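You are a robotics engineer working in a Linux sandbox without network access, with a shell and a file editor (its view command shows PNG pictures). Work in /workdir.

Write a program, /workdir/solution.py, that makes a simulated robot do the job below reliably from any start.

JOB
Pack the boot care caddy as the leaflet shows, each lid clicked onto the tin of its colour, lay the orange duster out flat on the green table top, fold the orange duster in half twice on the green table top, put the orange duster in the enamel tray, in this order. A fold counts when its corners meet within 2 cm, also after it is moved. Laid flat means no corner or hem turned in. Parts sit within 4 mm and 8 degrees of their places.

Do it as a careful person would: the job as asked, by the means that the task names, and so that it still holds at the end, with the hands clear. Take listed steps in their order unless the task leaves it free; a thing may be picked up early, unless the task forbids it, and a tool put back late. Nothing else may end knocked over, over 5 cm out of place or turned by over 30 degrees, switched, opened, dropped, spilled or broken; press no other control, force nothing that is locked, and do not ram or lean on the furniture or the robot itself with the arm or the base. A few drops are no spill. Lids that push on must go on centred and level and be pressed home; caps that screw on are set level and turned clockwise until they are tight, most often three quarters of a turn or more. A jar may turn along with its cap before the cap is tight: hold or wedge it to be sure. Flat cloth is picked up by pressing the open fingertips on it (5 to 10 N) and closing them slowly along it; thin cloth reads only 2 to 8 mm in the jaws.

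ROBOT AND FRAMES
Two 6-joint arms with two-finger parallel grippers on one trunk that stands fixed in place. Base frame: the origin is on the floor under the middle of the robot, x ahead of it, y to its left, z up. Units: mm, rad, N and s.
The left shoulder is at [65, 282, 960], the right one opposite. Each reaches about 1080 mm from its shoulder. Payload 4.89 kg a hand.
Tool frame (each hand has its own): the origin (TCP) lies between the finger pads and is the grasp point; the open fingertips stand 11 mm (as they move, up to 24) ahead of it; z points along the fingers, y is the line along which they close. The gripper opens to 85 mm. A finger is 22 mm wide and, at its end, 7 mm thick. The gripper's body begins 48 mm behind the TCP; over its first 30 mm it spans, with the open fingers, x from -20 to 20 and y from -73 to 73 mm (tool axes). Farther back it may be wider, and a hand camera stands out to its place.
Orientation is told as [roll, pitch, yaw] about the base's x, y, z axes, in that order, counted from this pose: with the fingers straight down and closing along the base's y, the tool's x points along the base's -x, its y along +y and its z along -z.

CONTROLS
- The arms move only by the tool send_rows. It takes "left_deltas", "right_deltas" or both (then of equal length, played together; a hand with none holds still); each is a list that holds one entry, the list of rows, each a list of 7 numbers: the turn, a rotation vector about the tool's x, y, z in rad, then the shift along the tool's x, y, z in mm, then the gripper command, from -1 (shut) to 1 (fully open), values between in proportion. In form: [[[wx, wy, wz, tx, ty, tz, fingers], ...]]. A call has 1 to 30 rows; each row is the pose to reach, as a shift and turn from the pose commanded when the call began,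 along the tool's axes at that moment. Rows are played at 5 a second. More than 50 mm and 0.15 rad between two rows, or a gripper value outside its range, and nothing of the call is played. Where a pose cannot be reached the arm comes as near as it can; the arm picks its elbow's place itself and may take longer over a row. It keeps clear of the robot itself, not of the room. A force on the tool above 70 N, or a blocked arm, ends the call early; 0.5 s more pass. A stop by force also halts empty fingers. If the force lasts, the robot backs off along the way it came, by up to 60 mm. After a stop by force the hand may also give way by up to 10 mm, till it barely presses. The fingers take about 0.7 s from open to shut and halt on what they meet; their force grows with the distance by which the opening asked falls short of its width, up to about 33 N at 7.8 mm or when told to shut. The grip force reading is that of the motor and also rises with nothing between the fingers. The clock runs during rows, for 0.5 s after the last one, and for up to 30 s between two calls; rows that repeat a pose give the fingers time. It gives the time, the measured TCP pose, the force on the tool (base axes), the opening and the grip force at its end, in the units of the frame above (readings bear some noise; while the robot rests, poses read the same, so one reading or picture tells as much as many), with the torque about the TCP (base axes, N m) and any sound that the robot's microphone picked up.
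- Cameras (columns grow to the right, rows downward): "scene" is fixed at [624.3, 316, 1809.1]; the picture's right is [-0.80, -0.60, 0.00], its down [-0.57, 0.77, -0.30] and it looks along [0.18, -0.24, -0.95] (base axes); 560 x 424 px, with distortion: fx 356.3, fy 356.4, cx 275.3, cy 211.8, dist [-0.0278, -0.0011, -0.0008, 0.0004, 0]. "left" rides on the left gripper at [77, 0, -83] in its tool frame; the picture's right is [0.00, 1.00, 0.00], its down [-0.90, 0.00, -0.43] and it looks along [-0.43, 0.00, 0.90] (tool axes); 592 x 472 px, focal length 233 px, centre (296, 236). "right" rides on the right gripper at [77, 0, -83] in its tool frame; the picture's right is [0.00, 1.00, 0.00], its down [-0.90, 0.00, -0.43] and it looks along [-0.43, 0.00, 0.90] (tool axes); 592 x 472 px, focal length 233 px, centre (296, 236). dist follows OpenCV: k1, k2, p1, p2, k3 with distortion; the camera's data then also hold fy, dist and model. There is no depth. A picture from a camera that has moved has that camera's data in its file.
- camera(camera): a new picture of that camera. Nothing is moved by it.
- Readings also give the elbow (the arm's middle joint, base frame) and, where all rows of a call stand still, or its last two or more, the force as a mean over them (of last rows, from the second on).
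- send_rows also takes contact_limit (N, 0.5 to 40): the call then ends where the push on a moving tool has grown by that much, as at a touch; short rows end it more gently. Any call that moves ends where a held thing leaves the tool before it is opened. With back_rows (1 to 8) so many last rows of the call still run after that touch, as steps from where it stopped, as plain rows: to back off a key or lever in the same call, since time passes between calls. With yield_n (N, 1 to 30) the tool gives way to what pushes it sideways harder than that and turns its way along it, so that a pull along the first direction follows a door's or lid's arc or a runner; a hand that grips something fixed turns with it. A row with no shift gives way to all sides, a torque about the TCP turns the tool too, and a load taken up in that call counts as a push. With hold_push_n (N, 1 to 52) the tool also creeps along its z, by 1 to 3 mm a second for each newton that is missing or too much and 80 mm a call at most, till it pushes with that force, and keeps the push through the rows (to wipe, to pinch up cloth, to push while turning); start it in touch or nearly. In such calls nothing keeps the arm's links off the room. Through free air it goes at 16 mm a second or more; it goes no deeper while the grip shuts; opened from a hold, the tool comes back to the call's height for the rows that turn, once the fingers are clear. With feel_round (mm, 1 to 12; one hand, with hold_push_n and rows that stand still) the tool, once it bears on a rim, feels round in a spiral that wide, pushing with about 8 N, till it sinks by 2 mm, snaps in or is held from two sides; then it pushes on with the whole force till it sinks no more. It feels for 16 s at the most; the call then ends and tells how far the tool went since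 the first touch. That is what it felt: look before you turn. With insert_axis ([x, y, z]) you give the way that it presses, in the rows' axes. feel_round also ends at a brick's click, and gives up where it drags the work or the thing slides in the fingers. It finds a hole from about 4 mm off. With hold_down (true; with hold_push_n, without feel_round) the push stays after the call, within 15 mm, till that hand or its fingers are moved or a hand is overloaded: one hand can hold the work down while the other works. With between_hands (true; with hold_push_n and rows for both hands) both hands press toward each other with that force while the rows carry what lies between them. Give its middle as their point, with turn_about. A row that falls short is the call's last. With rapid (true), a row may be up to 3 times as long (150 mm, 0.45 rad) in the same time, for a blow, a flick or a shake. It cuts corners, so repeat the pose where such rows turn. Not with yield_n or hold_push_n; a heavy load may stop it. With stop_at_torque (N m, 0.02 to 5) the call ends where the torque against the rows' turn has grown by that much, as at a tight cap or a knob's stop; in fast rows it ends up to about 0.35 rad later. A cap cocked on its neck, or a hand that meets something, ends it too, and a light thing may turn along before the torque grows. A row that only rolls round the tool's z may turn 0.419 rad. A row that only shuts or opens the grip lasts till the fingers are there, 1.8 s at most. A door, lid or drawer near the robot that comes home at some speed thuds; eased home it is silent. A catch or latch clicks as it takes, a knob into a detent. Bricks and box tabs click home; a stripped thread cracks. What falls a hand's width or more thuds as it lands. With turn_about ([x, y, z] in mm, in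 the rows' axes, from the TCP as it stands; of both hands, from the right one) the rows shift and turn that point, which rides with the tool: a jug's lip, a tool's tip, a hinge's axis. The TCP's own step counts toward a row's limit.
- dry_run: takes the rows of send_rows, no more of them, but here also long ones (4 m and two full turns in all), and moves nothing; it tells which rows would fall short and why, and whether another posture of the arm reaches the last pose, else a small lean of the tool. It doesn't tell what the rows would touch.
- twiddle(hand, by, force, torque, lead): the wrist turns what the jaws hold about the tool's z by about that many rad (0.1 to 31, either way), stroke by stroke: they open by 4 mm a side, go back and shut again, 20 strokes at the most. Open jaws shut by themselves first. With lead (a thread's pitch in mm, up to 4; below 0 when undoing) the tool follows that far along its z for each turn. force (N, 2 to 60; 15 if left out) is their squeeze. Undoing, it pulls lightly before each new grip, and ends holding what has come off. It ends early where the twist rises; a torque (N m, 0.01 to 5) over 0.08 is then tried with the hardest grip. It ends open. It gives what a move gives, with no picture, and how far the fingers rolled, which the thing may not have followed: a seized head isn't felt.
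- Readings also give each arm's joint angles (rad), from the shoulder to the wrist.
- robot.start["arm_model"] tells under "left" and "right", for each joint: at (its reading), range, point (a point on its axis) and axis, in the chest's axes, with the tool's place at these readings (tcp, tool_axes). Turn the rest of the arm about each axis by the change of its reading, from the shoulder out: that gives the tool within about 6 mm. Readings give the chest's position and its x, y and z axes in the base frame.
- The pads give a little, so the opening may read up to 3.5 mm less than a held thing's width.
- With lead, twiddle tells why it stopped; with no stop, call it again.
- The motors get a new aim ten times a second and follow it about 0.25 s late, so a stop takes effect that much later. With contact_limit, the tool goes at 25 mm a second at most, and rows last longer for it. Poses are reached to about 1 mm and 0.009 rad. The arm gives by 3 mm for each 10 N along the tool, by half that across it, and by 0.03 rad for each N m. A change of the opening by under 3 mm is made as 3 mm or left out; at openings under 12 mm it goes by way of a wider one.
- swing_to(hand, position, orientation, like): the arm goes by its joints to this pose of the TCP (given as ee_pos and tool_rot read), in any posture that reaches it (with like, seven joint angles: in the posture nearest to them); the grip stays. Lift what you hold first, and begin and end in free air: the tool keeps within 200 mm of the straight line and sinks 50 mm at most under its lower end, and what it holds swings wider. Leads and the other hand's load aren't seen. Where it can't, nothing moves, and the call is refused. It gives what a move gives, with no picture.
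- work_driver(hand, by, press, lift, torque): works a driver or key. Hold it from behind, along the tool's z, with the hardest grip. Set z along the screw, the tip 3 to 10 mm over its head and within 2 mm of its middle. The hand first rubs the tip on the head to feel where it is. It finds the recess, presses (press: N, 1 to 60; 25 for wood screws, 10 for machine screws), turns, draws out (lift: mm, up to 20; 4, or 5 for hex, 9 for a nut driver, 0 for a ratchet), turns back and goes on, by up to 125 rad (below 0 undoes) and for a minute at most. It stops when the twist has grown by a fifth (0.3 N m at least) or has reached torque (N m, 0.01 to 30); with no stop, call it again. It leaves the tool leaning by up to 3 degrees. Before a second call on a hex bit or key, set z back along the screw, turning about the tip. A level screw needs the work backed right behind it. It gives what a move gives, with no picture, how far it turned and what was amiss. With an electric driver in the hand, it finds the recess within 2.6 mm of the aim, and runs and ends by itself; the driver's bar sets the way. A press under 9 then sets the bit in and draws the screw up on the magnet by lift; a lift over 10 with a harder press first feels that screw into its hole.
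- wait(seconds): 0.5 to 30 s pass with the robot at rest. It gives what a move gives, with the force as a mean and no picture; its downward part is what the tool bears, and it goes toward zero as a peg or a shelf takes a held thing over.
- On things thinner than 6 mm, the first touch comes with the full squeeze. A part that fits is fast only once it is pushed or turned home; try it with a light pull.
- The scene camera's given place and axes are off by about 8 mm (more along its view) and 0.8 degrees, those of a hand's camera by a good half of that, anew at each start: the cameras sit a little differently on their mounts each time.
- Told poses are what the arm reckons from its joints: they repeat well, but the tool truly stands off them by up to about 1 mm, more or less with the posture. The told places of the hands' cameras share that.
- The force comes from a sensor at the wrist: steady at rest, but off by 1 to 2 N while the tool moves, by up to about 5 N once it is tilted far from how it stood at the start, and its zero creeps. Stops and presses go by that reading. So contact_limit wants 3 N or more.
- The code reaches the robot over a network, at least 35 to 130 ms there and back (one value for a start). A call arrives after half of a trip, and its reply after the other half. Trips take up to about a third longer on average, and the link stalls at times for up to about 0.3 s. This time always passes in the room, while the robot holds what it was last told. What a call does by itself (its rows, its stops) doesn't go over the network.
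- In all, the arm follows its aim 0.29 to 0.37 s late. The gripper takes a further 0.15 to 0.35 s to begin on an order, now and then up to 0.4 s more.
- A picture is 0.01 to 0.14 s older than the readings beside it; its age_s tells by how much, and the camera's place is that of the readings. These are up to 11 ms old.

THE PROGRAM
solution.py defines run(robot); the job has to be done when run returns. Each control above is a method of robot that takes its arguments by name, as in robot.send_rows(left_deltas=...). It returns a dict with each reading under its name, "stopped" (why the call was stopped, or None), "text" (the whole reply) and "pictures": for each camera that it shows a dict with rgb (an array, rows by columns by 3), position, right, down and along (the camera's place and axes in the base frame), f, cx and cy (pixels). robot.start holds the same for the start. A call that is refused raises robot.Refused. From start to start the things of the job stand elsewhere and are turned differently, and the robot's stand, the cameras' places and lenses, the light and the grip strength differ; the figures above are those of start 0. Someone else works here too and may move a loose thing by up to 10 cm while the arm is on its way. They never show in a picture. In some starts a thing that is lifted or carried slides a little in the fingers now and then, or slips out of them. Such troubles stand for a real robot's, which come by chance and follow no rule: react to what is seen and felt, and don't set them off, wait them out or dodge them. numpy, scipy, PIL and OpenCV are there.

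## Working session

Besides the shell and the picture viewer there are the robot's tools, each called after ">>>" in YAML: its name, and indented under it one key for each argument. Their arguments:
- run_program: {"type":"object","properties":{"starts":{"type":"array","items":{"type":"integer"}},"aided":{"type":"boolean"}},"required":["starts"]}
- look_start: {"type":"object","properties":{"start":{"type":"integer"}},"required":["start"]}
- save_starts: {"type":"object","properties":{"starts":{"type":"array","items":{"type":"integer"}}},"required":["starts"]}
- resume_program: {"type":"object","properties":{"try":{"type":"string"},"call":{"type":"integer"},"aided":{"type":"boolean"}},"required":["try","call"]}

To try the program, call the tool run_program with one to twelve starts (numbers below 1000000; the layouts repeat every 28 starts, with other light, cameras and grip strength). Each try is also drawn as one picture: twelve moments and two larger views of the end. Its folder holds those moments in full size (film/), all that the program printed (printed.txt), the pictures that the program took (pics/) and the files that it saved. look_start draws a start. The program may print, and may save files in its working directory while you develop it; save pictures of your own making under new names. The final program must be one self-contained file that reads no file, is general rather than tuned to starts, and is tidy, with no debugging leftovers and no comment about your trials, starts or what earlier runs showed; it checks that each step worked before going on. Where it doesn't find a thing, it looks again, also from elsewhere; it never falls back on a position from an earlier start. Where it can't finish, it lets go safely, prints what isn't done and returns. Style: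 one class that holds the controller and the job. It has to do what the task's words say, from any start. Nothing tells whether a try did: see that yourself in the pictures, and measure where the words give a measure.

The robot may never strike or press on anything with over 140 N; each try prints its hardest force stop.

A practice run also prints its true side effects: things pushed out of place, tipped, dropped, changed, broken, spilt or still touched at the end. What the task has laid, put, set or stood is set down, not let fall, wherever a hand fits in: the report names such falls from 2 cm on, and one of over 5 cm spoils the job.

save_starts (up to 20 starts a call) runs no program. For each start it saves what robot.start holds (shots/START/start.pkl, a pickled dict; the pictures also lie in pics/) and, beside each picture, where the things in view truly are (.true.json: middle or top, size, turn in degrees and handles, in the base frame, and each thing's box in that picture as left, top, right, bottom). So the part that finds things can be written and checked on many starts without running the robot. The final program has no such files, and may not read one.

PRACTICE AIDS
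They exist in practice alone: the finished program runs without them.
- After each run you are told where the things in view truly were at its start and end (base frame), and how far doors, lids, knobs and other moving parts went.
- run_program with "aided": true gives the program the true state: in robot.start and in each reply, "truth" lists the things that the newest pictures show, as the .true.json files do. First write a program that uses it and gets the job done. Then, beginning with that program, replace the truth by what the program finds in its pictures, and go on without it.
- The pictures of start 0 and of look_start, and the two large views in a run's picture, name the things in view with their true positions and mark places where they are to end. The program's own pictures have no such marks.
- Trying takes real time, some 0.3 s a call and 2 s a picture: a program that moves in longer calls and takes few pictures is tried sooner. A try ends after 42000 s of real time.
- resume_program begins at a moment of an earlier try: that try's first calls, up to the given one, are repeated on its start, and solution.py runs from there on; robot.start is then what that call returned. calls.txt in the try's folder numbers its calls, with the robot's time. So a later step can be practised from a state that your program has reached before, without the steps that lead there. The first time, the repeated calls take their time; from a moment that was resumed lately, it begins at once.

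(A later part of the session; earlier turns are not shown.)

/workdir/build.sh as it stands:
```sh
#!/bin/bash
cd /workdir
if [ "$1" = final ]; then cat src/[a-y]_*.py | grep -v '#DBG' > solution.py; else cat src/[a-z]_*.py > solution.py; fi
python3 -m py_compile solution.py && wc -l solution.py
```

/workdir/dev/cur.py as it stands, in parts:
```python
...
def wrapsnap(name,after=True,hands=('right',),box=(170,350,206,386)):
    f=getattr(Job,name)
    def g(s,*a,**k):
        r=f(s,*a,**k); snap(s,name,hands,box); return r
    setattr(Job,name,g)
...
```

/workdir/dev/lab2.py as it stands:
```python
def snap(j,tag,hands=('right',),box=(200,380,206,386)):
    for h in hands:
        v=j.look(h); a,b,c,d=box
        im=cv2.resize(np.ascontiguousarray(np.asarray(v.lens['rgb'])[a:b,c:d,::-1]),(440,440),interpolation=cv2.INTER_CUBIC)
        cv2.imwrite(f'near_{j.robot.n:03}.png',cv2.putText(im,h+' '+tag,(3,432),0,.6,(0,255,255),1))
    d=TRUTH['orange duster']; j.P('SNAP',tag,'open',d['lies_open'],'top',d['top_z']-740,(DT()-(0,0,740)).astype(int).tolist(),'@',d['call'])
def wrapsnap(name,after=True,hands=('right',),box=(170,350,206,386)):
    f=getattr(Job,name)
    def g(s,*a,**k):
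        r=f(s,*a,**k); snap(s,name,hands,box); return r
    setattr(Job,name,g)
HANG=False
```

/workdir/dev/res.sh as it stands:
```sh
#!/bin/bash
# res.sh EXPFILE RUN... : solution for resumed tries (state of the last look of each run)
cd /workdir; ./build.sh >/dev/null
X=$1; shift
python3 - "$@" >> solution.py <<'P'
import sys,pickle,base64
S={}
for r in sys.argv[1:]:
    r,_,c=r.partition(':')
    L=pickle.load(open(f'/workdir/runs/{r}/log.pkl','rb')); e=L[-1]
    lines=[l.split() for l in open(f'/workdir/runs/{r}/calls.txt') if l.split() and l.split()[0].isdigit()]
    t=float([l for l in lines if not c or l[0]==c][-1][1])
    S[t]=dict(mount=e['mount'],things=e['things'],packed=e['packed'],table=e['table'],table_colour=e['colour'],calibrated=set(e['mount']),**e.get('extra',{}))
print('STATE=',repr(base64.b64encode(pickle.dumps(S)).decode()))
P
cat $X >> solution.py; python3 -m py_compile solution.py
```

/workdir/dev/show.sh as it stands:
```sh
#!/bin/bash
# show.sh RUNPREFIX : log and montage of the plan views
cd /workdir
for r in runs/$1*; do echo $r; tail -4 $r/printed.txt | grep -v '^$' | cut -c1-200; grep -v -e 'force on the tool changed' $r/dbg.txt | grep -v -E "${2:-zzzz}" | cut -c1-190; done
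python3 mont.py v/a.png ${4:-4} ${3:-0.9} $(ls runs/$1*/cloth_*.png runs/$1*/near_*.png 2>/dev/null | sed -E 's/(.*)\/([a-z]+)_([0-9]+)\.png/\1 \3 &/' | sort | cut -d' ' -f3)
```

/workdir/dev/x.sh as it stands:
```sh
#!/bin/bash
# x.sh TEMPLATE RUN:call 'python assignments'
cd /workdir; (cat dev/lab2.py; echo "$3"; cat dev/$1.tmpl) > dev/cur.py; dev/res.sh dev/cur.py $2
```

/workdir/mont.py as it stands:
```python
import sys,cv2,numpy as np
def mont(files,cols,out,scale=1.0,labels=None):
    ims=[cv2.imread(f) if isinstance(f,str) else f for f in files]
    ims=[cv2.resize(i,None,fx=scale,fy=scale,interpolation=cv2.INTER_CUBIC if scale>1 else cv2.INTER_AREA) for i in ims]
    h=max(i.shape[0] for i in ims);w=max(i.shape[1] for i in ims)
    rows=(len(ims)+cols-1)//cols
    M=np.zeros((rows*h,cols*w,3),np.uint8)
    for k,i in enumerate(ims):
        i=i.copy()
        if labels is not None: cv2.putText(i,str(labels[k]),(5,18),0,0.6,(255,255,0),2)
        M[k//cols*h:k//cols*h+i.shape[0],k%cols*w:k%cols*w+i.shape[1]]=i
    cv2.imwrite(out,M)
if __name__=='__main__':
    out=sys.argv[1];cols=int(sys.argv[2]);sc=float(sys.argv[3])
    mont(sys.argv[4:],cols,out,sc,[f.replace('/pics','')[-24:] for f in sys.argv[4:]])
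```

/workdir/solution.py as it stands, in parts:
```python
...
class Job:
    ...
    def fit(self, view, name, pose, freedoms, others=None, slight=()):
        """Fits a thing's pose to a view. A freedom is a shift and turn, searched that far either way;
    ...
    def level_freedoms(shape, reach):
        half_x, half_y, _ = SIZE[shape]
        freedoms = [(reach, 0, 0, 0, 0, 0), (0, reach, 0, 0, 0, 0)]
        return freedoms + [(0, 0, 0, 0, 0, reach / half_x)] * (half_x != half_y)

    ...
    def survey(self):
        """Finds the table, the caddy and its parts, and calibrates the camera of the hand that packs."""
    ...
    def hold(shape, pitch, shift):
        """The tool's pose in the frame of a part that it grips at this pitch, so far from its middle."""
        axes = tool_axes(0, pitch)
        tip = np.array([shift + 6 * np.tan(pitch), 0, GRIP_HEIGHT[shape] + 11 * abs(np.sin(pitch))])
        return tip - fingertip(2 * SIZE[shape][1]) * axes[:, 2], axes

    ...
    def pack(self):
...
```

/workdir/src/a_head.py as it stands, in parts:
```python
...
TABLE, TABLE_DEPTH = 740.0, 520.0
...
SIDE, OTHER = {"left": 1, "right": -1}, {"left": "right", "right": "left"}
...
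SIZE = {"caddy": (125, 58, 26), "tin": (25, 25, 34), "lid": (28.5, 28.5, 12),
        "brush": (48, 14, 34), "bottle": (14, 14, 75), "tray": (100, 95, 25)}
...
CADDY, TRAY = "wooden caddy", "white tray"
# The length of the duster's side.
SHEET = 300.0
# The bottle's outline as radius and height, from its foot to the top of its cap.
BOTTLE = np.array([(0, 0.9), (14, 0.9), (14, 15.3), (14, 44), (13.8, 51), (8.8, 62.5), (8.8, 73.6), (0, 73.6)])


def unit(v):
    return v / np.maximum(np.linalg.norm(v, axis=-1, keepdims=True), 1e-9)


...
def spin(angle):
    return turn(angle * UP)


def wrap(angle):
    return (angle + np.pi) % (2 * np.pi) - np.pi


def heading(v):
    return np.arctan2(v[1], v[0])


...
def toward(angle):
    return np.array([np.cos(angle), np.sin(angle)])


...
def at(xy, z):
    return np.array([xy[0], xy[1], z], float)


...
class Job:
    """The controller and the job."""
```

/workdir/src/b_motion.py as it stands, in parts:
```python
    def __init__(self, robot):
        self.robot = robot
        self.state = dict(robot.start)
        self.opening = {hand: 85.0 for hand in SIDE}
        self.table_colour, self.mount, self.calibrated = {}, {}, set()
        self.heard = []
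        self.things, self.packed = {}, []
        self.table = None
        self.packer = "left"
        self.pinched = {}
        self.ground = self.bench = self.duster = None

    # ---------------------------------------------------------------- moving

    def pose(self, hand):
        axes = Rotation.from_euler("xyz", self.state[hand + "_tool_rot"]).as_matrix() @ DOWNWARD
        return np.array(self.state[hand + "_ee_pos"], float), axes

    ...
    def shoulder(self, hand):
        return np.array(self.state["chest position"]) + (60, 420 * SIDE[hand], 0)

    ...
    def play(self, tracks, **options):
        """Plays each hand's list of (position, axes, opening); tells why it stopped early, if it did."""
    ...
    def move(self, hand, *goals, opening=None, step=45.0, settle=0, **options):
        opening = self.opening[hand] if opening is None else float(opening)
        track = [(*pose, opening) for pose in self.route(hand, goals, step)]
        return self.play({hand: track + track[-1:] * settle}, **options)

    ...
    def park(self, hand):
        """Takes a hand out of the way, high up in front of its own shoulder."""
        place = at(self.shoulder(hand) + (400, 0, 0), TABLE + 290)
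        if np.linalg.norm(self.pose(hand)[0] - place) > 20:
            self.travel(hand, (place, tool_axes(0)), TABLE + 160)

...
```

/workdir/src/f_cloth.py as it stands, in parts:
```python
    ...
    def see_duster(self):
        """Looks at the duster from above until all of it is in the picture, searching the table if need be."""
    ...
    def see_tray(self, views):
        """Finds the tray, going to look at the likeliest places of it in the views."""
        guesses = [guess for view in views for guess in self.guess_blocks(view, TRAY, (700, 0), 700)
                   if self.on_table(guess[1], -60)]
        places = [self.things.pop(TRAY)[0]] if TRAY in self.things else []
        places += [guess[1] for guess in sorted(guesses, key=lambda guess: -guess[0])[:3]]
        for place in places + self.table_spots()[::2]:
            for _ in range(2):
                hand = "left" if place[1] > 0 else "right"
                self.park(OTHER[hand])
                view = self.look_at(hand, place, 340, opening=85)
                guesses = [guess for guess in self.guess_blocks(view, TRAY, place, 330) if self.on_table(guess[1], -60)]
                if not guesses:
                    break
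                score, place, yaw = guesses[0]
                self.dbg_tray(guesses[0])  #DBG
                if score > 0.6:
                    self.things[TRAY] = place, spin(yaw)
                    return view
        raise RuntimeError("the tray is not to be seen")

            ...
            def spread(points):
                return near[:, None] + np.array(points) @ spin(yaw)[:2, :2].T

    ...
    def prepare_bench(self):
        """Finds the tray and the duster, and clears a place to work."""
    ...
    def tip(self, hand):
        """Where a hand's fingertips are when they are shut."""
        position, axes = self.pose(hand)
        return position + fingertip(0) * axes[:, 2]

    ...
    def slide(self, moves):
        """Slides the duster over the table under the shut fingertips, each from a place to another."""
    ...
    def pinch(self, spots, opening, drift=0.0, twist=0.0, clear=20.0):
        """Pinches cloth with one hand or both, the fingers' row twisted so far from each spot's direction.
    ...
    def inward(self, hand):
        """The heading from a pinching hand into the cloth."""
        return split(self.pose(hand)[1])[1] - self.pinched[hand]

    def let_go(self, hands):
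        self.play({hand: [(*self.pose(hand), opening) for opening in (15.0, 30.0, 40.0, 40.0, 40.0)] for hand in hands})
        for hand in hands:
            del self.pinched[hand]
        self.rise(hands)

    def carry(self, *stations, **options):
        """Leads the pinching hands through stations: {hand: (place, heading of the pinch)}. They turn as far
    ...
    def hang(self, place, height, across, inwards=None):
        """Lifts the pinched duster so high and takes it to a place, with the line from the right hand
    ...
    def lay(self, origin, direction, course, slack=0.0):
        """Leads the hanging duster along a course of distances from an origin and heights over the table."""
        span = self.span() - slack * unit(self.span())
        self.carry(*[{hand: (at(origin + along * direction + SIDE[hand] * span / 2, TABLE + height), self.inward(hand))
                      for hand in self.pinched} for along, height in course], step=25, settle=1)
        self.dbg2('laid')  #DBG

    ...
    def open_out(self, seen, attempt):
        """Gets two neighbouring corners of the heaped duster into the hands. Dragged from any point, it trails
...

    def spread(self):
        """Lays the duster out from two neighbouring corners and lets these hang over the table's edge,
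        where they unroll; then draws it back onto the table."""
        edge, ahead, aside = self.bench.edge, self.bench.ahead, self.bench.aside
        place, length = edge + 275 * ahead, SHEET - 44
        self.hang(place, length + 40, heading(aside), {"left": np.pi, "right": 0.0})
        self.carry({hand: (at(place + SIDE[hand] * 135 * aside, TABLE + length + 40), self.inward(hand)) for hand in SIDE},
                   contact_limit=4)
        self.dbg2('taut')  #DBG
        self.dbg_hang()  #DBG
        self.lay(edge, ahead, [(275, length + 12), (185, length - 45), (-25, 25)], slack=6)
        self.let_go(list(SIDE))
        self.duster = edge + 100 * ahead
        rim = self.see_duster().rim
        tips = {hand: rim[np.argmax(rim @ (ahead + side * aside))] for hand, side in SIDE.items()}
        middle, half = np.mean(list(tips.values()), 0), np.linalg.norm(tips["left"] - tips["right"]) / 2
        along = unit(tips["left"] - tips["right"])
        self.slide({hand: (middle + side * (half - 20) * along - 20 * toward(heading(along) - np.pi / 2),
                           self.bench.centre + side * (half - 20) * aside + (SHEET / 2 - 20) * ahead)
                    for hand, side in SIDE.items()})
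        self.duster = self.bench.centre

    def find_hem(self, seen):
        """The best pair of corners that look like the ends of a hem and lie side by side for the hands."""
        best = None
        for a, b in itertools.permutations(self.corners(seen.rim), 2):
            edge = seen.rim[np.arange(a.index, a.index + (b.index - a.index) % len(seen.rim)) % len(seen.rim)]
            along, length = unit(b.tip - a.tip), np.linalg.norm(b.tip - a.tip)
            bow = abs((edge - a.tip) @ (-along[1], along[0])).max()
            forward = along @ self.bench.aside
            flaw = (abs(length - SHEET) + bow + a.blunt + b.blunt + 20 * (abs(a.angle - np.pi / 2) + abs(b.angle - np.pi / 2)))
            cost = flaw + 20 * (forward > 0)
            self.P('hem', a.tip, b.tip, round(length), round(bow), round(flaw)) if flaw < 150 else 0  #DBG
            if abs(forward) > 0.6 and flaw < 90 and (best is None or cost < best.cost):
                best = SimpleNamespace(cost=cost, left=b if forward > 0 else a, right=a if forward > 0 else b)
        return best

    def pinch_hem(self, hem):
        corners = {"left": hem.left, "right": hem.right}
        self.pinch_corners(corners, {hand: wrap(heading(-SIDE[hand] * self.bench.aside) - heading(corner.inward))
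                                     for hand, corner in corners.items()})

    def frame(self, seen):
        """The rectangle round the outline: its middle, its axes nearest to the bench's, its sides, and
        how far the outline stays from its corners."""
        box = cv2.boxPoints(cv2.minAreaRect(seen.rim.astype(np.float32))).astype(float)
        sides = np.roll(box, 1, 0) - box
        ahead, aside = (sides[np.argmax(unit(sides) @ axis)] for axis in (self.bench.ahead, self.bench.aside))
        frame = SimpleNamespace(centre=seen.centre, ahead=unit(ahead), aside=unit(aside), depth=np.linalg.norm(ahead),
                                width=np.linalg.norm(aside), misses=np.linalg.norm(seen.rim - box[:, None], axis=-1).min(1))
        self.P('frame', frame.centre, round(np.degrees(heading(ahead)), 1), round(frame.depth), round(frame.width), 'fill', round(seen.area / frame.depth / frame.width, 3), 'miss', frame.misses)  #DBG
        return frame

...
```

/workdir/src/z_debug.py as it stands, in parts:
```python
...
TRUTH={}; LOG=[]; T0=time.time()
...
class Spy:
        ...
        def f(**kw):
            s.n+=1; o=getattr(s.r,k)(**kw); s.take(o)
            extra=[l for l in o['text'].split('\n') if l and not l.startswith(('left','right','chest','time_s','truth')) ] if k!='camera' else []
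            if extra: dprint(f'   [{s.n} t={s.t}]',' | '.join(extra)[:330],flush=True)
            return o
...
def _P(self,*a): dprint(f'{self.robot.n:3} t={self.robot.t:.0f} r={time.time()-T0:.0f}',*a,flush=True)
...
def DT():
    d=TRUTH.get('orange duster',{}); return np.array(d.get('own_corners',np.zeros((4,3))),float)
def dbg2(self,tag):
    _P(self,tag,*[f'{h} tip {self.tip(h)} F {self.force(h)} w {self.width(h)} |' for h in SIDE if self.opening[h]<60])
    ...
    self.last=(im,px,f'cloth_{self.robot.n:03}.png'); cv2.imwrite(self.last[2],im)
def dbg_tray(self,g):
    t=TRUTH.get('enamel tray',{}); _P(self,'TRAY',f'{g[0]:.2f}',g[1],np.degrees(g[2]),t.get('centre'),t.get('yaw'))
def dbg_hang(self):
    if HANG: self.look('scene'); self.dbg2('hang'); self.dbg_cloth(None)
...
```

```bash
cd /workdir && python3 - <<'E'
s=open('src/f_cloth.py').read()
s=s.replace('''                self.dbg_tray(guesses[0])  #DBG
                if score > 0.6:
                    self.things[TRAY] = place, spin(yaw)
                    return view
''','''                fit = self.fit(view, TRAY, (place, spin(yaw)), self.level_freedoms("tray", 10))
                self.dbg_tray(guesses[0], fit)  #DBG
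                if score > 0.5 and fit and fit.support > 0.65 and fit.shown > 0.7:
                    self.things[TRAY] = fit.pose
                    return view
''')
i=s.index("    def frame(self, seen):")
s=s[:i]+'''    def flatten(self, seen):
        """Gets a hem of the duster into the hands and lays the duster out from it."""
        hem = self.find_hem(seen)
        if hem:
            self.pinch_hem(hem)
        else:
            self.open_out(seen, next(self.lifts))
        self.spread()

    # ---------------------------------------------------------------- folding

    def frame(self, seen):
        """The rectangle round the outline: its axes nearest to the bench's, its sides, how much of it
        the duster fills and how far the outline stays from its corners."""
        box = cv2.boxPoints(cv2.minAreaRect(seen.rim.astype(np.float32))).astype(float)
        sides = np.roll(box, 1, 0) - box
        ahead, aside = (sides[np.argmax(unit(sides) @ axis)] for axis in (self.bench.ahead, self.bench.aside))
        depth, width = np.linalg.norm(ahead), np.linalg.norm(aside)
        return SimpleNamespace(ahead=unit(ahead), aside=unit(aside), depth=depth, width=width, fill=seen.area / depth / width,
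                               miss=np.linalg.norm(seen.rim - box[:, None], axis=-1).min(1).max())

    def tip_over(self, direction, reach=48.0):
        """Lets go of a crease and nudges what stood between the fingers forward, without rubbing on it."""
        hands = list(self.pinched)
        self.pinched.clear()
        self.play({hand: [(*self.pose(hand), opening) for opening in (14.0, 26.0, 26.0, 26.0)] for hand in hands})
        self.play({hand: [(self.pose(hand)[0] + at(direction * share * reach, rise), self.pose(hand)[1], 26.0)
                          for share, rise in ((0.1, 7), (0.3, 10), (0.5, 10), (0.75, 10), (1, 12), (1, 20))] for hand in hands})
        self.rise(hands)

    def pinch_crease(self, spots, thickness):
        """Raises a ridge at each spot; where a hand has not caught every layer, smooths them out again."""
        if not self.pinch(spots, 76) or min(self.width(hand) for hand in spots) < thickness:
            hands = list(self.pinched)
            self.pinched.clear()
            if hands:
                self.play({hand: [(*self.pose(hand), width) for width in np.arange(12.0, 80, 8)] for hand in hands},
                          hold_push_n=6.0)
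                self.rise(hands)
            raise RuntimeError("the duster's crease was not caught")

    def fold_first(self, seen):
        """Pinches the flat duster's middle line with both hands, so that its halves hang from it,
        and lays it down again over the table's edge."""
        edge, ahead, aside, frame = self.bench.edge, self.bench.ahead, self.bench.aside, self.frame(seen)
        self.pinch_crease({hand: (seen.centre + side * (SHEET / 2 - 37) * frame.aside, frame.ahead,
                                  wrap(heading(ahead) - heading(frame.ahead))) for hand, side in SIDE.items()}, 1.7)
        self.hang(edge - 45 * ahead, 155, heading(aside))
        self.lay(edge, ahead, [(-45, 85), (45, 75), (160, 22), (180, 8)])
        self.tip_over(ahead)
        self.duster = edge + 135 * ahead

    def gateway(self):
        """The way from the bench into the tray: the hand for it, the middle of the rim, the direction there,
        and the place and direction in which the folded duster waits before it."""
        self.see_tray([])
        tray, axes = self.things[TRAY]
        hand = min(SIDE, key=lambda hand: np.linalg.norm(tray - self.shoulder(hand)))
        self.park(OTHER[hand])
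        along = self.bench.aside * np.sign((tray[:2] - self.bench.centre) @ self.bench.aside)
        half, into = max(((SIZE["tray"][k], sign * axes[:2, k]) for k in (0, 1) for sign in (-1, 1)),
                         key=lambda way: way[1] @ along)
        rim, lane = tray[:2] - half * into, unit(into + along)
        place = rim - 105 * lane
        margin = min((place - back * lane - self.bench.edge) @ self.bench.ahead for back in (0, 130))
        return SimpleNamespace(hand=hand, rim=rim, into=into, half=half, lane=lane,
                               place=place + max(92 - margin, 0) * self.bench.ahead)

    def fold_second(self, seen):
        """Pinches the middle of the halved duster and lays it down with the new crease facing the tray."""
        gate, aside = self.gateway(), self.frame(seen).aside
        along = aside * np.sign(aside @ gate.lane)
        self.pinch_crease({gate.hand: (seen.centre, along, wrap(heading(gate.lane) - heading(along)))}, 3.2)
        self.hang(gate.place - 245 * gate.lane, 150, 0.0, {gate.hand: heading(gate.lane)})
        self.lay(gate.place, gate.lane, [(-225, 130), (-175, 106), (-125, 62), (-70, 22), (0, 8)])
        self.tip_over(gate.lane)
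        self.duster = gate.place - 45 * gate.lane

    def stow(self, seen):
        """Turns up the folded duster's crease and draws it over the rim into the tray, never lifting it clear."""
        gate, frame = self.gateway(), self.frame(seen)
        hand, lane = gate.hand, frame.aside * np.sign(frame.aside @ gate.lane)
        crease = seen.centre + lane * np.percentile((seen.rim - seen.centre) @ lane, 90)
        if not self.pinch({hand: (crease - 3 * lane, -lane, wrap(heading(gate.into) - heading(lane)))}, 46, 0.5):
            raise RuntimeError("the folded duster was not caught")
        self.carry({hand: (at(crease - 6 * lane, TABLE + 30), heading(-lane))},
                   {hand: (at(gate.rim - 40 * gate.into, TABLE + 56), heading(-gate.into))}, step=20)
        self.lay(gate.rim, gate.into, [(40, 52), (110, 32), (gate.half + 52, 15)])
        self.tip_over(gate.into, 18)
        self.duster = self.things[TRAY][0][:2]

    def progress(self, seen, before):
        """How many of the duster's four steps are seen to be done, when so many were before the last move."""
        frame = self.frame(seen)
        corners = self.corners(seen.rim)
        tray, axes = self.things[TRAY]
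        self.P('frame', round(np.degrees(heading(frame.ahead)), 1), round(frame.depth), round(frame.width), 'fill', round(frame.fill, 3), 'miss', round(frame.miss), 'blunt', np.array([c.blunt for c in corners]), np.degrees([c.angle for c in corners]).round())  #DBG
        if seen.area > 0.94 * SHEET ** 2 and frame.miss < 15 and len(corners) == 4 and max(c.blunt for c in corners) < 6:
            return 1
        if before in (1, 2) and frame.depth < 175 and frame.width > 280 and frame.fill > 0.9:
            return 2
        if before in (2, 3) and max(frame.depth, frame.width) < 180 and frame.fill > 0.87:
            return 4 if before == 3 and np.all(abs((seen.rim - tray[:2]) @ axes[:2, :2]) < np.add(SIZE["tray"][:2], 5)) else 3
        return 0

    def put_down(self):
        """After a mishap, lays down on the bench whatever the hands still hold."""
        for hand in [hand for hand in self.pinched if self.width(hand) < 0.8]:
            self.let_go([hand])
            self.park(hand)
        if self.pinched:
            middle = np.mean([self.tip(hand) for hand in self.pinched], 0)
            height, self.duster = middle[2] - TABLE, middle[:2]
            if height > 30:
                self.duster, direction = self.bench.centre, unit(self.bench.centre - middle[:2])
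                self.lay(self.bench.centre, direction, [(-min(height / 2, np.linalg.norm(self.duster - middle[:2])), height),
                                                        (min(height / 2, 100), 15)])
            self.let_go(list(self.pinched))

    def finish_duster(self):
        """Takes the duster through its four steps, each time by what is seen; gives how many are done."""
        steps, done = (self.flatten, self.fold_first, self.fold_second, self.stow), 0
        for _ in range(ROUNDS):
            try:
                self.put_down()
                if self.bench is None:
                    self.prepare_bench()
                seen = self.see_duster()
                done = self.progress(seen, done)
                self.dbg_round(done)  #DBG
                if done == len(steps):
                    break
                steps[done](seen)
            except (RuntimeError, self.robot.Refused) as trouble:
                print("Trying again:", trouble)
                self.P('TROUBLE', trouble, traceback.format_exc().count('\\n'), [f.name for f in traceback.extract_tb(trouble.__traceback__)])  #DBG
        return done
'''
open('src/f_cloth.py','w').write(s)
s=open('src/b_motion.py').read()
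s=s.replace("        self.ground = self.bench = self.duster = None\n","        self.ground = self.bench = self.duster = None\n        self.lifts = itertools.count()\n")
open('src/b_motion.py','w').write(s)
s=open('src/a_head.py').read()
s=s.replace("SHEET = 300.0\n","SHEET = 300.0\n# How often the duster is looked at and worked on before it is given up.\nROUNDS = 30\n")
open('src/a_head.py','w').write(s)
s=open('src/z_debug.py').read()
s=s.replace("""def dbg_tray(self,g):
    t=TRUTH.get('enamel tray',{}); _P(self,'TRAY',f'{g[0]:.2f}',g[1],np.degrees(g[2]),t.get('centre'),t.get('yaw'))""","""def dbg_tray(self,g,f):
    t=TRUTH.get('enamel tray',{}); _P(self,'TRAY',f'{g[0]:.2f}',f and f'{f.support:.2f} {f.shown:.2f} {f.pose[0]} {np.degrees(heading(f.pose[1][:,0])):.0f}',t.get('centre'),t.get('yaw'))
BUDGET=1000
def dbg_round(self,done):
    c=DT(); D=np.linalg.norm(c[:,None]-c,axis=-1); d=TRUTH.get('orange duster',{})
    _P(self,'ROUND done',done,'open',d.get('lies_open'),'top',d.get('top_z',740)-740,'pairs',np.sort(D[np.triu_indices(4,1)]).round())
    if self.robot.t>BUDGET and done==0: raise SystemError('budget')
Job.dbg_round=dbg_round""")
open('src/z_debug.py','w').write(s)
E
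cat > src/y_run.py <<'E'

    # ---------------------------------------------------------------- the job

    def run(self):
        steps = ["pack the caddy", "lay the duster flat", "fold it once", "fold it again", "put it in the tray"]
        done = 0
        try:
            if self.survey() and self.pack():
                done = 1 + self.finish_duster()
            self.put_down()
            for hand in SIDE:
                self.park(hand)
        except (RuntimeError, self.robot.Refused) as trouble:
            print("Stopped:", trouble)
        print("Not done: " + ", ".join(steps[done:]) if steps[done:] else "The job is done.")


def run(robot):
    Job(robot).run()
E
./build.sh; grep -n "lies_flat\|HANG" solution.py; python3 -m pyflakes solution.py 2>/dev/null | head
```

```text
1772 solution.py
1749:    if HANG: self.look('scene'); self.dbg2('hang'); self.dbg_cloth(None)
1750:HANG=True
```

```bash
cd /workdir && cat > dev/x14.tmpl <<'E'
HANG=True
def experiment(j):
    print('done',j.finish_duster())
E
dev/x.sh x14 008_start115:156 ''
```

```text
(no output)
```

>>> resume_program:
  try: "008_start115"
  call: 156
  aided: true

```text
start 115: the program ran to its end; ended at 632 s after 154 calls; force stops 0; side effects: none; picture: runs/038_start115/film.png
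truly, at the start (base frame, mm): boot care caddy middle [936.0, 190.0, 753.0], turned 76.0 degrees; black polish tin middle [743.0, 296.0, 757.0], turned -90.0 degrees; red polish tin middle [744.0, 192.0, 757.0], turned -102.0 degrees; green polish tin middle [711.0, 374.0, 757.0], turned -86.0 degrees; black shoe brush middle [812.0, 224.0, 757.0], turned -83.0 degrees; yellow shoe brush middle [817.0, 342.0, 757.0], turned -87.0 degrees; leather oil bottle middle [828.0, -19.0, 777.0], turned 43.0 degrees; black tin lid middle [785.0, 71.0, 746.0], turned -173.0 degrees; red tin lid middle [631.0, 355.0, 746.0], turned 164.0 degrees; green tin lid middle [669.0, 270.0, 746.0], turned 100.0 degrees; orange duster middle [950.0, -360.0, 761.0], its own corners [[1054.0, -294.0, 753.0], [1027.0, -343.0, 751.0], [846.0, -359.0, 741.0], [910.0, -263.0, 745.0]], 28% lying open; green table top top [850.0, -260.0, 740.0], turned -90.0 degrees; tray top [717.0, -239.0, 744.0], turned -96.0 degrees; enamel tray middle [717.0, -239.0, 752.0], turned -96.0 degrees; roller wing nut middle [790.0, -725.0, 883.0], turned -90.0 degrees; end collar middle [790.0, -725.0, 866.0], turned -90.0 degrees
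truly, at the end (base frame, mm): boot care caddy middle [982.0, 196.0, 753.0], turned 90.0 degrees; black polish tin middle [961.0, 104.0, 769.0], turned -85.0 degrees; red polish tin middle [959.0, 173.0, 769.0], turned -83.0 degrees; green polish tin middle [960.0, 240.0, 769.0], turned -92.0 degrees; black shoe brush middle [1016.0, 136.0, 769.0], turned 90.0 degrees; yellow shoe brush middle [1016.0, 260.0, 769.0], turned -89.0 degrees; leather oil bottle middle [960.0, 300.0, 789.0], turned 133.0 degrees; black tin lid middle [961.0, 104.0, 783.0], turned -155.0 degrees; red tin lid middle [959.0, 173.0, 783.0], turned -165.0 degrees; green tin lid middle [960.0, 240.0, 783.0], turned 142.0 degrees; orange duster middle [716.0, -232.0, 749.0], its own corners [[651.0, -162.0, 746.0], [662.0, -154.0, 750.0], [659.0, -149.0, 746.0], [664.0, -151.0, 745.0]], 26% lying open; green table top top [850.0, -260.0, 740.0], turned -90.0 degrees; tray top [717.0, -239.0, 744.0], turned -96.0 degrees; enamel tray middle [717.0, -239.0, 752.0], turned -96.0 degrees
done 4
```

```bash
cd /workdir; dev/show.sh '038' 'pressed|laid|stance' 0.6 6
```

```text
runs/038_start115
done 4
  3 t=265 r=421 TRAY 0.85 0.96 1.00 [ 717.2 -241.7  740. ] 84 [717.0, -239.0, 752.0] -96.0
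  8 t=275 r=437 bench [592.  -0.] 172.48523859336353 -34.916407864998746
 10 t=283 r=453 pushed
 13 t=287 r=460  caddy ('sup 0.84 shown 0.43', 'err [-0.8  0.5  0. ] yaw 0.1 tilt 0.0/0 @13')
 17 t=294 r=471 bench [592.  44.] 8.360579780509394 25.0
 20 t=301 r=483 CLOTH area 27710 centre [ 943.9 -358.3] cut False open 0.28 top 806.0 [[1054, -294, 753], [1027, -343, 751], [846, -359, 741], [910, -263, 745]] @ 20
 20 t=301 r=483 frame -11.4 230 170 fill 0.707 miss 60 blunt [ 6.1 12.2  4.1] [88. 66. 88.]
 20 t=301 r=483 ROUND done 0 open 0.28 top 66.0 pairs [ 56. 115. 142. 148. 182. 218.]
 25 t=311 r=536 pinched right tip [ 905.9 -323.1  744.6] F [1.  4.6 6.1] w 5.2 |
 27 t=316 r=572 site 17.49713747887818 [832 -44] -60.000000000000036 30.69872981077822
 31 t=330 r=685 CLOTH area 21585 centre [778.7  50.6] cut True open 0.24 top 773.0 [[832, 127, 741], [670, 160, 752], [721, 54, 763], [826, -29, 756]] @ 31
 36 t=342 r=777 pinched left tip [725.9 121.5 741.9] F [-0.7  2.2  5.3] w 8.5 | right tip [832.8 -46.  754.7] F [0.2 1.1 0.6] w 4.9 |
 43 t=359 r=923 CLOTH area 35054 centre [804.3  61.6] cut True open 0.39 top 783.0 [[759, 28, 741], [758, 185, 741], [794, 120, 752], [875, 12, 766]] @ 43
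 48 t=372 r=1015 pinched left tip [784.  167.1 752.9] F [-0.3  1.   0.4] w 7.9 | right tip [771.   17.5 740.7] F [-1.5 -0.3  6.2] w 3.6 |
 51 t=381 r=1086 taut left tip [ 866.1  147.8 1036. ] F [-0.1 -0.7 -0.3] w 8.8 | right tip [ 866.2  -59.6 1035.4] F [0.  2.  0.3] w 4.0 |
 52 t=381 r=1087 hang left tip [ 866.1  147.8 1036. ] F [-0.1 -0.7 -0.3] w 8.8 | right tip [ 866.2  -59.6 1035.4] F [0.  2.  0.3] w 4.0 |
 52 t=381 r=1087 CLOTH None open 0.17 top 1059.0 [[855, -56, 1033], [854, 163, 1008], [847, 114, 821], [913, -108, 890]] @ 52
 58 t=397 r=1167 CLOTH area 33409 centre [644.7   6.7] cut False open 0.41 top 760.0 [[594, -130, 568], [590, 144, 562], [707, 149, 741], [702, -123, 741]] @ 58
 64 t=415 r=1224 slid left tip [878.8 159.5 740.2] F [-1.4  0.   2.6] w 0.0 | right tip [878.6 -71.  740. ] F [-1.5  0.7  5.1] w 0.0 |
 68 t=423 r=1245 CLOTH area 85494 centre [747.7  39.2] cut True open 0.99 top 757.0 [[606, -108, 746], [603, 185, 741], [902, 181, 741], [901, -94, 741]] @ 68
 70 t=425 r=1249 CLOTH area 85474 centre [747.3  39. ] cut False open 0.99 top 757.0 [[606, -108, 746], [603, 185, 741], [902, 181, 741], [901, -94, 741]] @ 70
 70 t=425 r=1249 frame 0.1 303 295 fill 0.956 miss 17 blunt [2.6 1.7 2.6 2.1] [ 92. 102.  87.  90.]
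 70 t=425 r=1249 ROUND done 0 open 0.99 top 17.0 pairs [275. 293. 295. 299. 408. 414.]
 70 t=425 r=1249 hem [ 604.4 -109.9] [898.1 -92.4] 294 6 21
 70 t=425 r=1249 hem [898.1 -92.4] [899.9 180.2] 273 6 43
 70 t=425 r=1249 hem [899.9 180.2] [601.2 184.2] 299 2 9
 70 t=425 r=1249 hem [601.2 184.2] [ 604.4 -109.9] 294 5 16
 76 t=439 r=1294 pinched left tip [647.9 137.9 740.4] F [-1.5  1.6  4.9] w 2.9 | right tip [650.4 -62.3 740.2] F [-1.2 -0.9  4.6] w 0.0 |
 84 t=461 r=1437 pinched left tip [648.  137.9 740.4] F [-1.1  1.5  5.2] w 2.9 | right tip [633.7 -79.5 740.4] F [-1.2  0.3  4.6] w 3.2 |
 87 t=469 r=1488 taut left tip [ 867.8  156.7 1036.2] F [ 0.2 -2.7 -0.1] w 2.3 | right tip [ 867.3  -67.9 1035.1] F [-0.3  4.   0.3] w 3.2 |
 88 t=469 r=1489 hang left tip [ 867.8  156.7 1036.2] F [ 0.2 -2.7 -0.1] w 2.3 | right tip [ 867.3  -67.9 1035.1] F [-0.3  4.   0.3] w 3.2 |
 88 t=469 r=1489 CLOTH None open 0.14 top 1055.0 [[868, -93, 1043], [870, 169, 1021], [914, 203, 807], [888, -72, 797]] @ 88
 94 t=483 r=1548 CLOTH area 64629 centre [694.4  70.4] cut False open 0.77 top 748.0 [[586, -81, 670], [594, 201, 665], [802, 223, 741], [809, -69, 741]] @ 94
100 t=499 r=1597 slid left tip [879.2 167.5 740. ] F [-1.7  1.3  4.2] w 0.0 | right tip [879.3 -79.  740.3] F [-2.   1.5  5.4] w 0.0 |
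104 t=508 r=1616 CLOTH area 86658 centre [752.   41.6] cut True open 0.98 top 748.0 [[608, -108, 746], [604, 183, 743], [902, 190, 741], [903, -100, 741]] @ 104
106 t=509 r=1620 CLOTH area 86883 centre [751.9  41.5] cut False open 0.98 top 748.0 [[608, -108, 746], [604, 183, 743], [902, 190, 741], [903, -100, 741]] @ 106
106 t=509 r=1620 frame 0.9 299 298 fill 0.974 miss 9 blunt [0.7 2.  2.4 1.3] [88. 98. 88. 93.]
106 t=509 r=1620 ROUND done 1 open 0.98 top 8.0 pairs [290. 291. 295. 298. 412. 419.]
112 t=531 r=1706 pinched left tip [750.6 154.2 740.3] F [-1.8  1.1  6.5] w 2.3 | right tip [754.1 -71.  740.3] F [-0.5  0.4  5.9] w 3.2 |
121 t=552 r=1806 CLOTH area 42887 centre [725.6  48.6] cut False open 0.49 top 764.0 [[656, -104, 747], [655, 187, 744], [657, 195, 741], [657, -101, 743]] @ 121
121 t=552 r=1806 frame -1.0 152 306 fill 0.924 miss 15 blunt [1.4 2.6 3.5 2.5] [91. 85. 84. 90.]
121 t=552 r=1806 ROUND done 2 open 0.49 top 24.0 pairs [  5.   9. 288. 291. 296. 299.]
124 t=558 r=1813 TRAY 0.86 0.92 1.00 [ 717.1 -241.7  740. ] 83 [717.0, -239.0, 752.0] -96.0
129 t=578 r=1890 pinched right tip [727.   48.4 740.8] F [ 1.3 -0.2  6.5] w 4.9 |
138 t=598 r=1961 CLOTH area 23408 centre [738.5   8.9] cut False open 0.25 top 769.0 [[662, 70, 745], [671, 83, 746], [670, 86, 742], [677, 84, 741]] @ 138
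138 t=598 r=1961 frame -1.1 158 155 fill 0.957 miss 9 blunt [2.5 3.1 3.7 2.3] [ 93.  93.  95. 102.]
138 t=598 r=1961 ROUND done 3 open 0.25 top 29.0 pairs [ 5.  7.  8. 16. 18. 21.]
141 t=604 r=1968 TRAY 0.87 0.96 1.00 [ 717.3 -241.7  740. ] 83 [717.0, -239.0, 752.0] -96.0
146 t=614 r=2010 pinched right tip [738.8 -42.3 742.1] F [-0.3 -1.   6. ] w 6.8 |
154 t=631 r=2059 CLOTH area 24498 centre [ 723.3 -236.7] cut False open 0.26 top 774.0 [[651, -162, 746], [662, -154, 750], [659, -149, 746], [664, -151, 745]] @ 154
154 t=631 r=2059 frame -6.3 166 158 fill 0.934 miss 14 blunt [3.6 2.3 2.7 3.8] [95. 96. 95. 94.]
154 t=631 r=2059 ROUND done 4 open 0.26 top 34.0 pairs [ 5.  6.  7. 14. 15. 17.]
```

View /workdir/v/a.png

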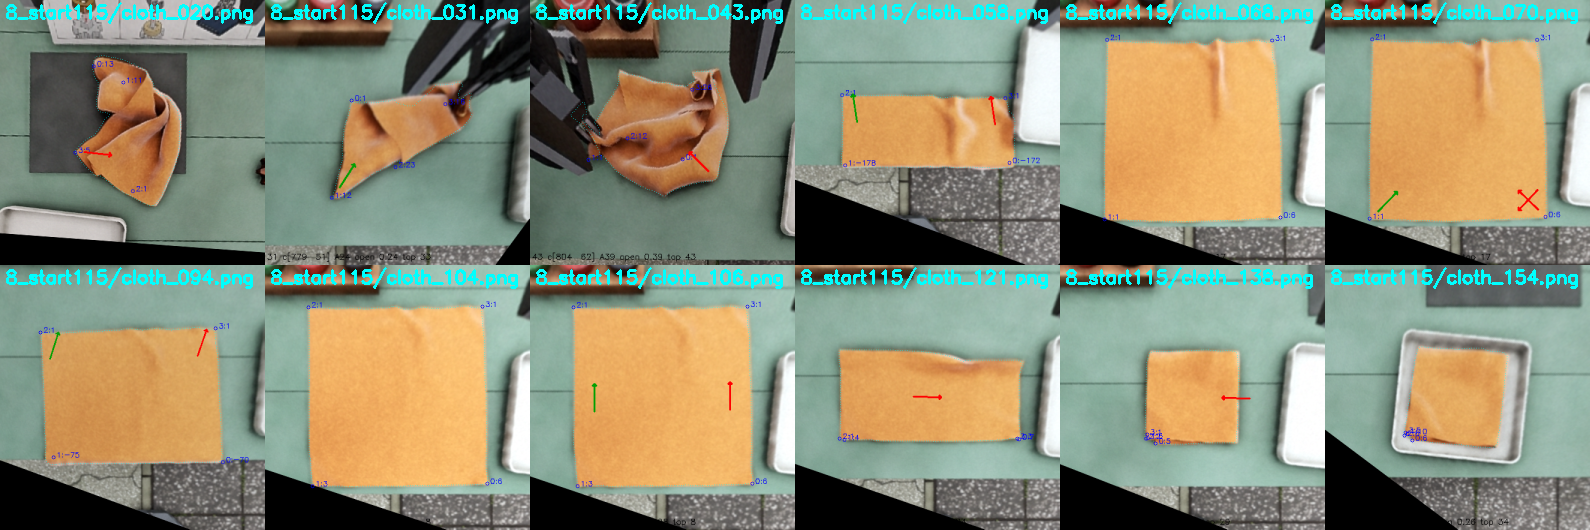

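```bash
cd /workdir; ls runs/038_start115/pics | grep png | tr '\n' ' '; echo; sed -n '52,60p' runs/038_start115/dbg.txt | cut -c1-50 >/dev/null; grep -n -A6 '^ 52 t=381 r=1087 CLOTH' runs/038_start115/dbg.txt | cut -c1-220; python3 - <<'E'
import cv2,glob,numpy as np
fs=sorted(glob.glob('/workdir/runs/038_start115/pics/*scene.png'))
print(fs)
ims=[cv2.resize(cv2.imread(f)[90:330,150:420],None,fx=2.6,fy=2.6,interpolation=cv2.INTER_CUBIC) for f in fs[-2:]]
cv2.imwrite('/workdir/v/a.png',np.hstack(ims))
E
```

```text
188_scene.png 190_right.png 193_left.png 196_left.png 201_left.png 204_left.png 206_left.png 209_right.png 222_left.png 235_right.png 245_scene.png 251_left.png 262_left.png 264_left.png 284_scene.png 290_left.png 301_left.png 303_left.png 320_left.png 323_right.png 338_left.png 341_right.png 355_left.png 
26: 52 t=381 r=1087 CLOTH None open 0.17 top 1059.0 [[855, -56, 1033], [854, 163, 1008], [847, 114, 821], [913, -108, 890]] @ 52
27- 53 t=386 r=1128 laid left tip [567.9 145.7 764.7] F [-0.1 -1.   0.2] w 8.8 | right tip [568.2 -57.3 765.1] F [0.7 2.5 0.2] w 2.9 |
28- 58 t=397 r=1167 CLOTH area 33409 centre [644.7   6.7] cut False open 0.41 top 760.0 [[594, -130, 568], [590, 144, 562], [707, 149, 741], [702, -123, 741]] @ 58
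29- 58 t=397 r=1167 stance {'left': (-81, 0), 'right': (99, 0)} 3
30- 64 t=415 r=1224 slid left tip [878.8 159.5 740.2] F [-1.4  0.   2.6] w 0.0 | right tip [878.6 -71.  740. ] F [-1.5  0.7  5.1] w 0.0 |
31- 68 t=423 r=1245 CLOTH area 85494 centre [747.7  39.2] cut True open 0.99 top 757.0 [[606, -108, 746], [603, 185, 741], [902, 181, 741], [901, -94, 741]] @ 68
32- 70 t=425 r=1249 CLOTH area 85474 centre [747.3  39. ] cut False open 0.99 top 757.0 [[606, -108, 746], [603, 185, 741], [902, 181, 741], [901, -94, 741]] @ 70
['/workdir/runs/038_start115/pics/188_scene.png', '/workdir/runs/038_start115/pics/245_scene.png', '/workdir/runs/038_start115/pics/284_scene.png']
```

View /workdir/v/a.png

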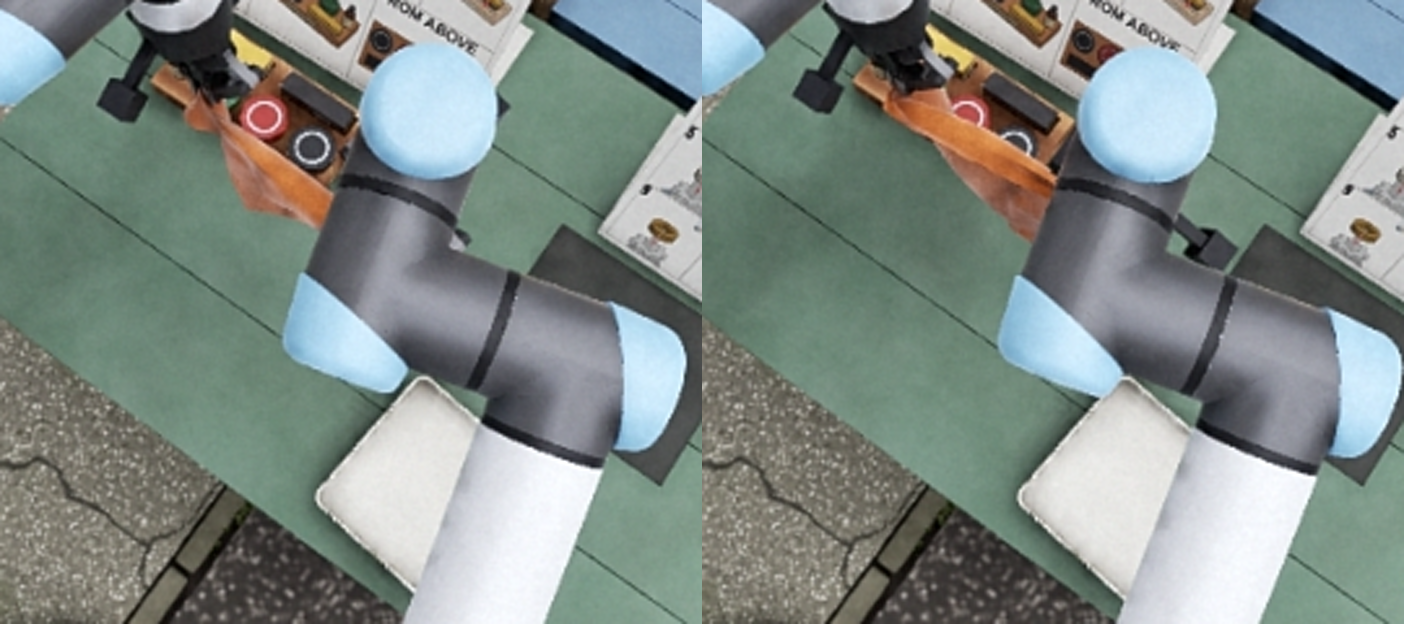

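```bash
cd /workdir && python3 - <<'E'
s=open('src/f_cloth.py').read()
a=s.index("    def spread(self):"); b=s.index("    def find_hem(")
s=s[:a]+'''    def spread(self, end):
        """Stretches the duster between two neighbouring corners and lays it out toward the robot,
        letting go so far from the table's edge."""
        edge, ahead, aside = self.bench.edge, self.bench.ahead, self.bench.aside
        place, length = edge + 275 * ahead, SHEET - 50
        self.hang(place, length + 45, heading(aside), {"left": np.pi, "right": 0.0})
        self.carry({hand: (at(place + SIDE[hand] * 135 * aside, TABLE + length + 45), self.inward(hand)) for hand in SIDE},
                   contact_limit=4)
        self.dbg2('taut')  #DBG
        self.dbg_hang()  #DBG
        self.lay(edge, ahead, [(275, length + 12), (185, length - 45), (end, 22)], slack=6)
        self.let_go(list(SIDE))
        self.duster = edge + (end + 100) * ahead

    def draw_back(self):
        """Slides the duster that hangs over the table's edge onto the bench, by its far corners."""
        ahead, aside, rim = self.bench.ahead, self.bench.aside, self.see_duster().rim
        tips = {hand: rim[np.argmax(rim @ (ahead + side * aside))] for hand, side in SIDE.items()}
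        middle, half = np.mean(list(tips.values()), 0), np.linalg.norm(tips["left"] - tips["right"]) / 2
        along = unit(tips["left"] - tips["right"])
        self.slide({hand: (middle + side * (half - 20) * along - 20 * toward(heading(along) - np.pi / 2),
                           self.bench.centre + side * (half - 20) * aside + (SHEET / 2 - 20) * ahead)
                    for hand, side in SIDE.items()})
        self.duster = self.bench.centre

'''+s[b:]
a=s.index("    def flatten(self, seen):"); b=s.index("    # ---------------------------------------------------------------- folding")
s=s[:a]+'''    def flatten(self, seen):
        """Gets a hem of the duster into the hands and lays the duster out from it. Once it lies nearly open,
        the pinched corners are left hanging over the table's edge, where they unroll."""
        hem = self.find_hem(seen)
        if hem:
            self.pinch_hem(hem)
        else:
            self.open_out(seen, next(self.lifts))
        if hem and seen.area > 0.6 * SHEET ** 2:
            self.spread(-20)
            self.draw_back()
        else:
            self.spread(45)

'''+s[b:]
s=s.replace("def pinch_crease(self, spots, thickness):","def pinch_crease(self, spots, opening, thickness):").replace("if not self.pinch(spots, 76) or","if not self.pinch(spots, opening) or").replace("np.arange(12.0, 80, 8)]","np.arange(12.0, opening + 4, 6)]")
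s=s.replace("for hand, side in SIDE.items()}, 1.7)","for hand, side in SIDE.items()}, OPEN1, 1.7)").replace("heading(along)))}, 3.2)","heading(along)))}, OPEN2, 3.2)")
s=s.replace("(SHEET / 2 - 37) * frame.aside","(SHEET / 2 - INSET1) * frame.aside")
open('src/f_cloth.py','w').write(s)
s=open('src/a_head.py').read()
s=s.replace("ROUNDS = 30\n","ROUNDS = 30\nOPEN1, OPEN2, INSET1 = 76, 76, 37\n")
open('src/a_head.py','w').write(s)
E
cat > dev/x15.tmpl <<'E'
def experiment(j):
    wrapsnap('pinch',hands=('left','right'),box=(180,320,226,366))
    j.duster=j.bench.centre
    j.fold_first(j.see_duster())
    j.dbg_round(j.progress(j.see_duster(),1))
E
dev/x.sh x15 038_start115:262 'OPEN1=42'; sed -n 260,263p runs/038_start115/calls.txt
```

```text
260 507.7 s camera
261 509.1 s send_rows
262 509.2 s camera
263 512.4 s send_rows
```

>>> resume_program:
  try: "038_start115"
  call: 262
  aided: true

```text
start 115: the program ran to its end; ended at 550 s after 21 calls; force stops 0; side effects: none; picture: runs/039_start115/film.png
truly, at the start (base frame, mm): boot care caddy middle [936.0, 190.0, 753.0], turned 76.0 degrees; black polish tin middle [743.0, 296.0, 757.0], turned -90.0 degrees; red polish tin middle [744.0, 192.0, 757.0], turned -102.0 degrees; green polish tin middle [711.0, 374.0, 757.0], turned -86.0 degrees; black shoe brush middle [812.0, 224.0, 757.0], turned -83.0 degrees; yellow shoe brush middle [817.0, 342.0, 757.0], turned -87.0 degrees; leather oil bottle middle [828.0, -19.0, 777.0], turned 43.0 degrees; black tin lid middle [785.0, 71.0, 746.0], turned -173.0 degrees; red tin lid middle [631.0, 355.0, 746.0], turned 164.0 degrees; green tin lid middle [669.0, 270.0, 746.0], turned 100.0 degrees; orange duster middle [950.0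, -360.0, 761.0], its own corners [[1054.0, -294.0, 753.0], [1027.0, -343.0, 751.0], [846.0, -359.0, 741.0], [910.0, -263.0, 745.0]], 28% lying open; green table top top [850.0, -260.0, 740.0], turned -90.0 degrees; tray top [717.0, -239.0, 744.0], turned -96.0 degrees; enamel tray middle [717.0, -239.0, 752.0], turned -96.0 degrees; roller wing nut middle [790.0, -725.0, 883.0], turned -90.0 degrees; end collar middle [790.0, -725.0, 866.0], turned -90.0 degrees
truly, at the end (base frame, mm): boot care caddy middle [982.0, 196.0, 753.0], turned 90.0 degrees; black polish tin middle [961.0, 104.0, 769.0], turned -85.0 degrees; red polish tin middle [959.0, 173.0, 769.0], turned -83.0 degrees; green polish tin middle [960.0, 240.0, 769.0], turned -92.0 degrees; black shoe brush middle [1016.0, 136.0, 769.0], turned 90.0 degrees; yellow shoe brush middle [1016.0, 260.0, 769.0], turned -89.0 degrees; leather oil bottle middle [960.0, 300.0, 789.0], turned 133.0 degrees; black tin lid middle [961.0, 104.0, 783.0], turned -155.0 degrees; red tin lid middle [959.0, 173.0, 783.0], turned -165.0 degrees; green tin lid middle [960.0, 240.0, 783.0], turned 142.0 degrees; orange duster middle [711.0, 43.0, 742.0], its own corners [[641.0, -105.0, 748.0], [639.0, 186.0, 744.0], [642.0, 193.0, 741.0], [644.0, -103.0, 742.0]], 50% lying open; green table top top [850.0, -260.0, 740.0], turned -90.0 degrees; tray top [717.0, -239.0, 744.0], turned -96.0 degrees; enamel tray middle [717.0, -239.0, 752.0], turned -96.0 degrees
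```

```bash
cd /workdir; dev/show.sh '039' 'pressed|laid|stance|CLOTH' 0.7 5
```

```text
runs/039_start115
 10 t=529 r=1161 pinched left tip [750.7 154.3 740.1] F [0.7 2.1 5.9] w 2.0 | right tip [754.4 -71.3 740. ] F [0.6 1.5 5.2] w 2.0 |
 12 t=529 r=1164 SNAP pinch open 0.87 top 16.0 [[626, -109, 5], [621, 183, 2], [883, 192, 1], [885, -101, 1]] @ 12
 21 t=550 r=1258 frame -0.1 154 304 fill 0.971 miss 6 blunt [1.8 2.5 2.3 3.9] [90. 85. 86. 87.]
 21 t=550 r=1258 ROUND done 2 open 0.5 top 11.0 pairs [  7.   8. 289. 291. 296. 298.]
```

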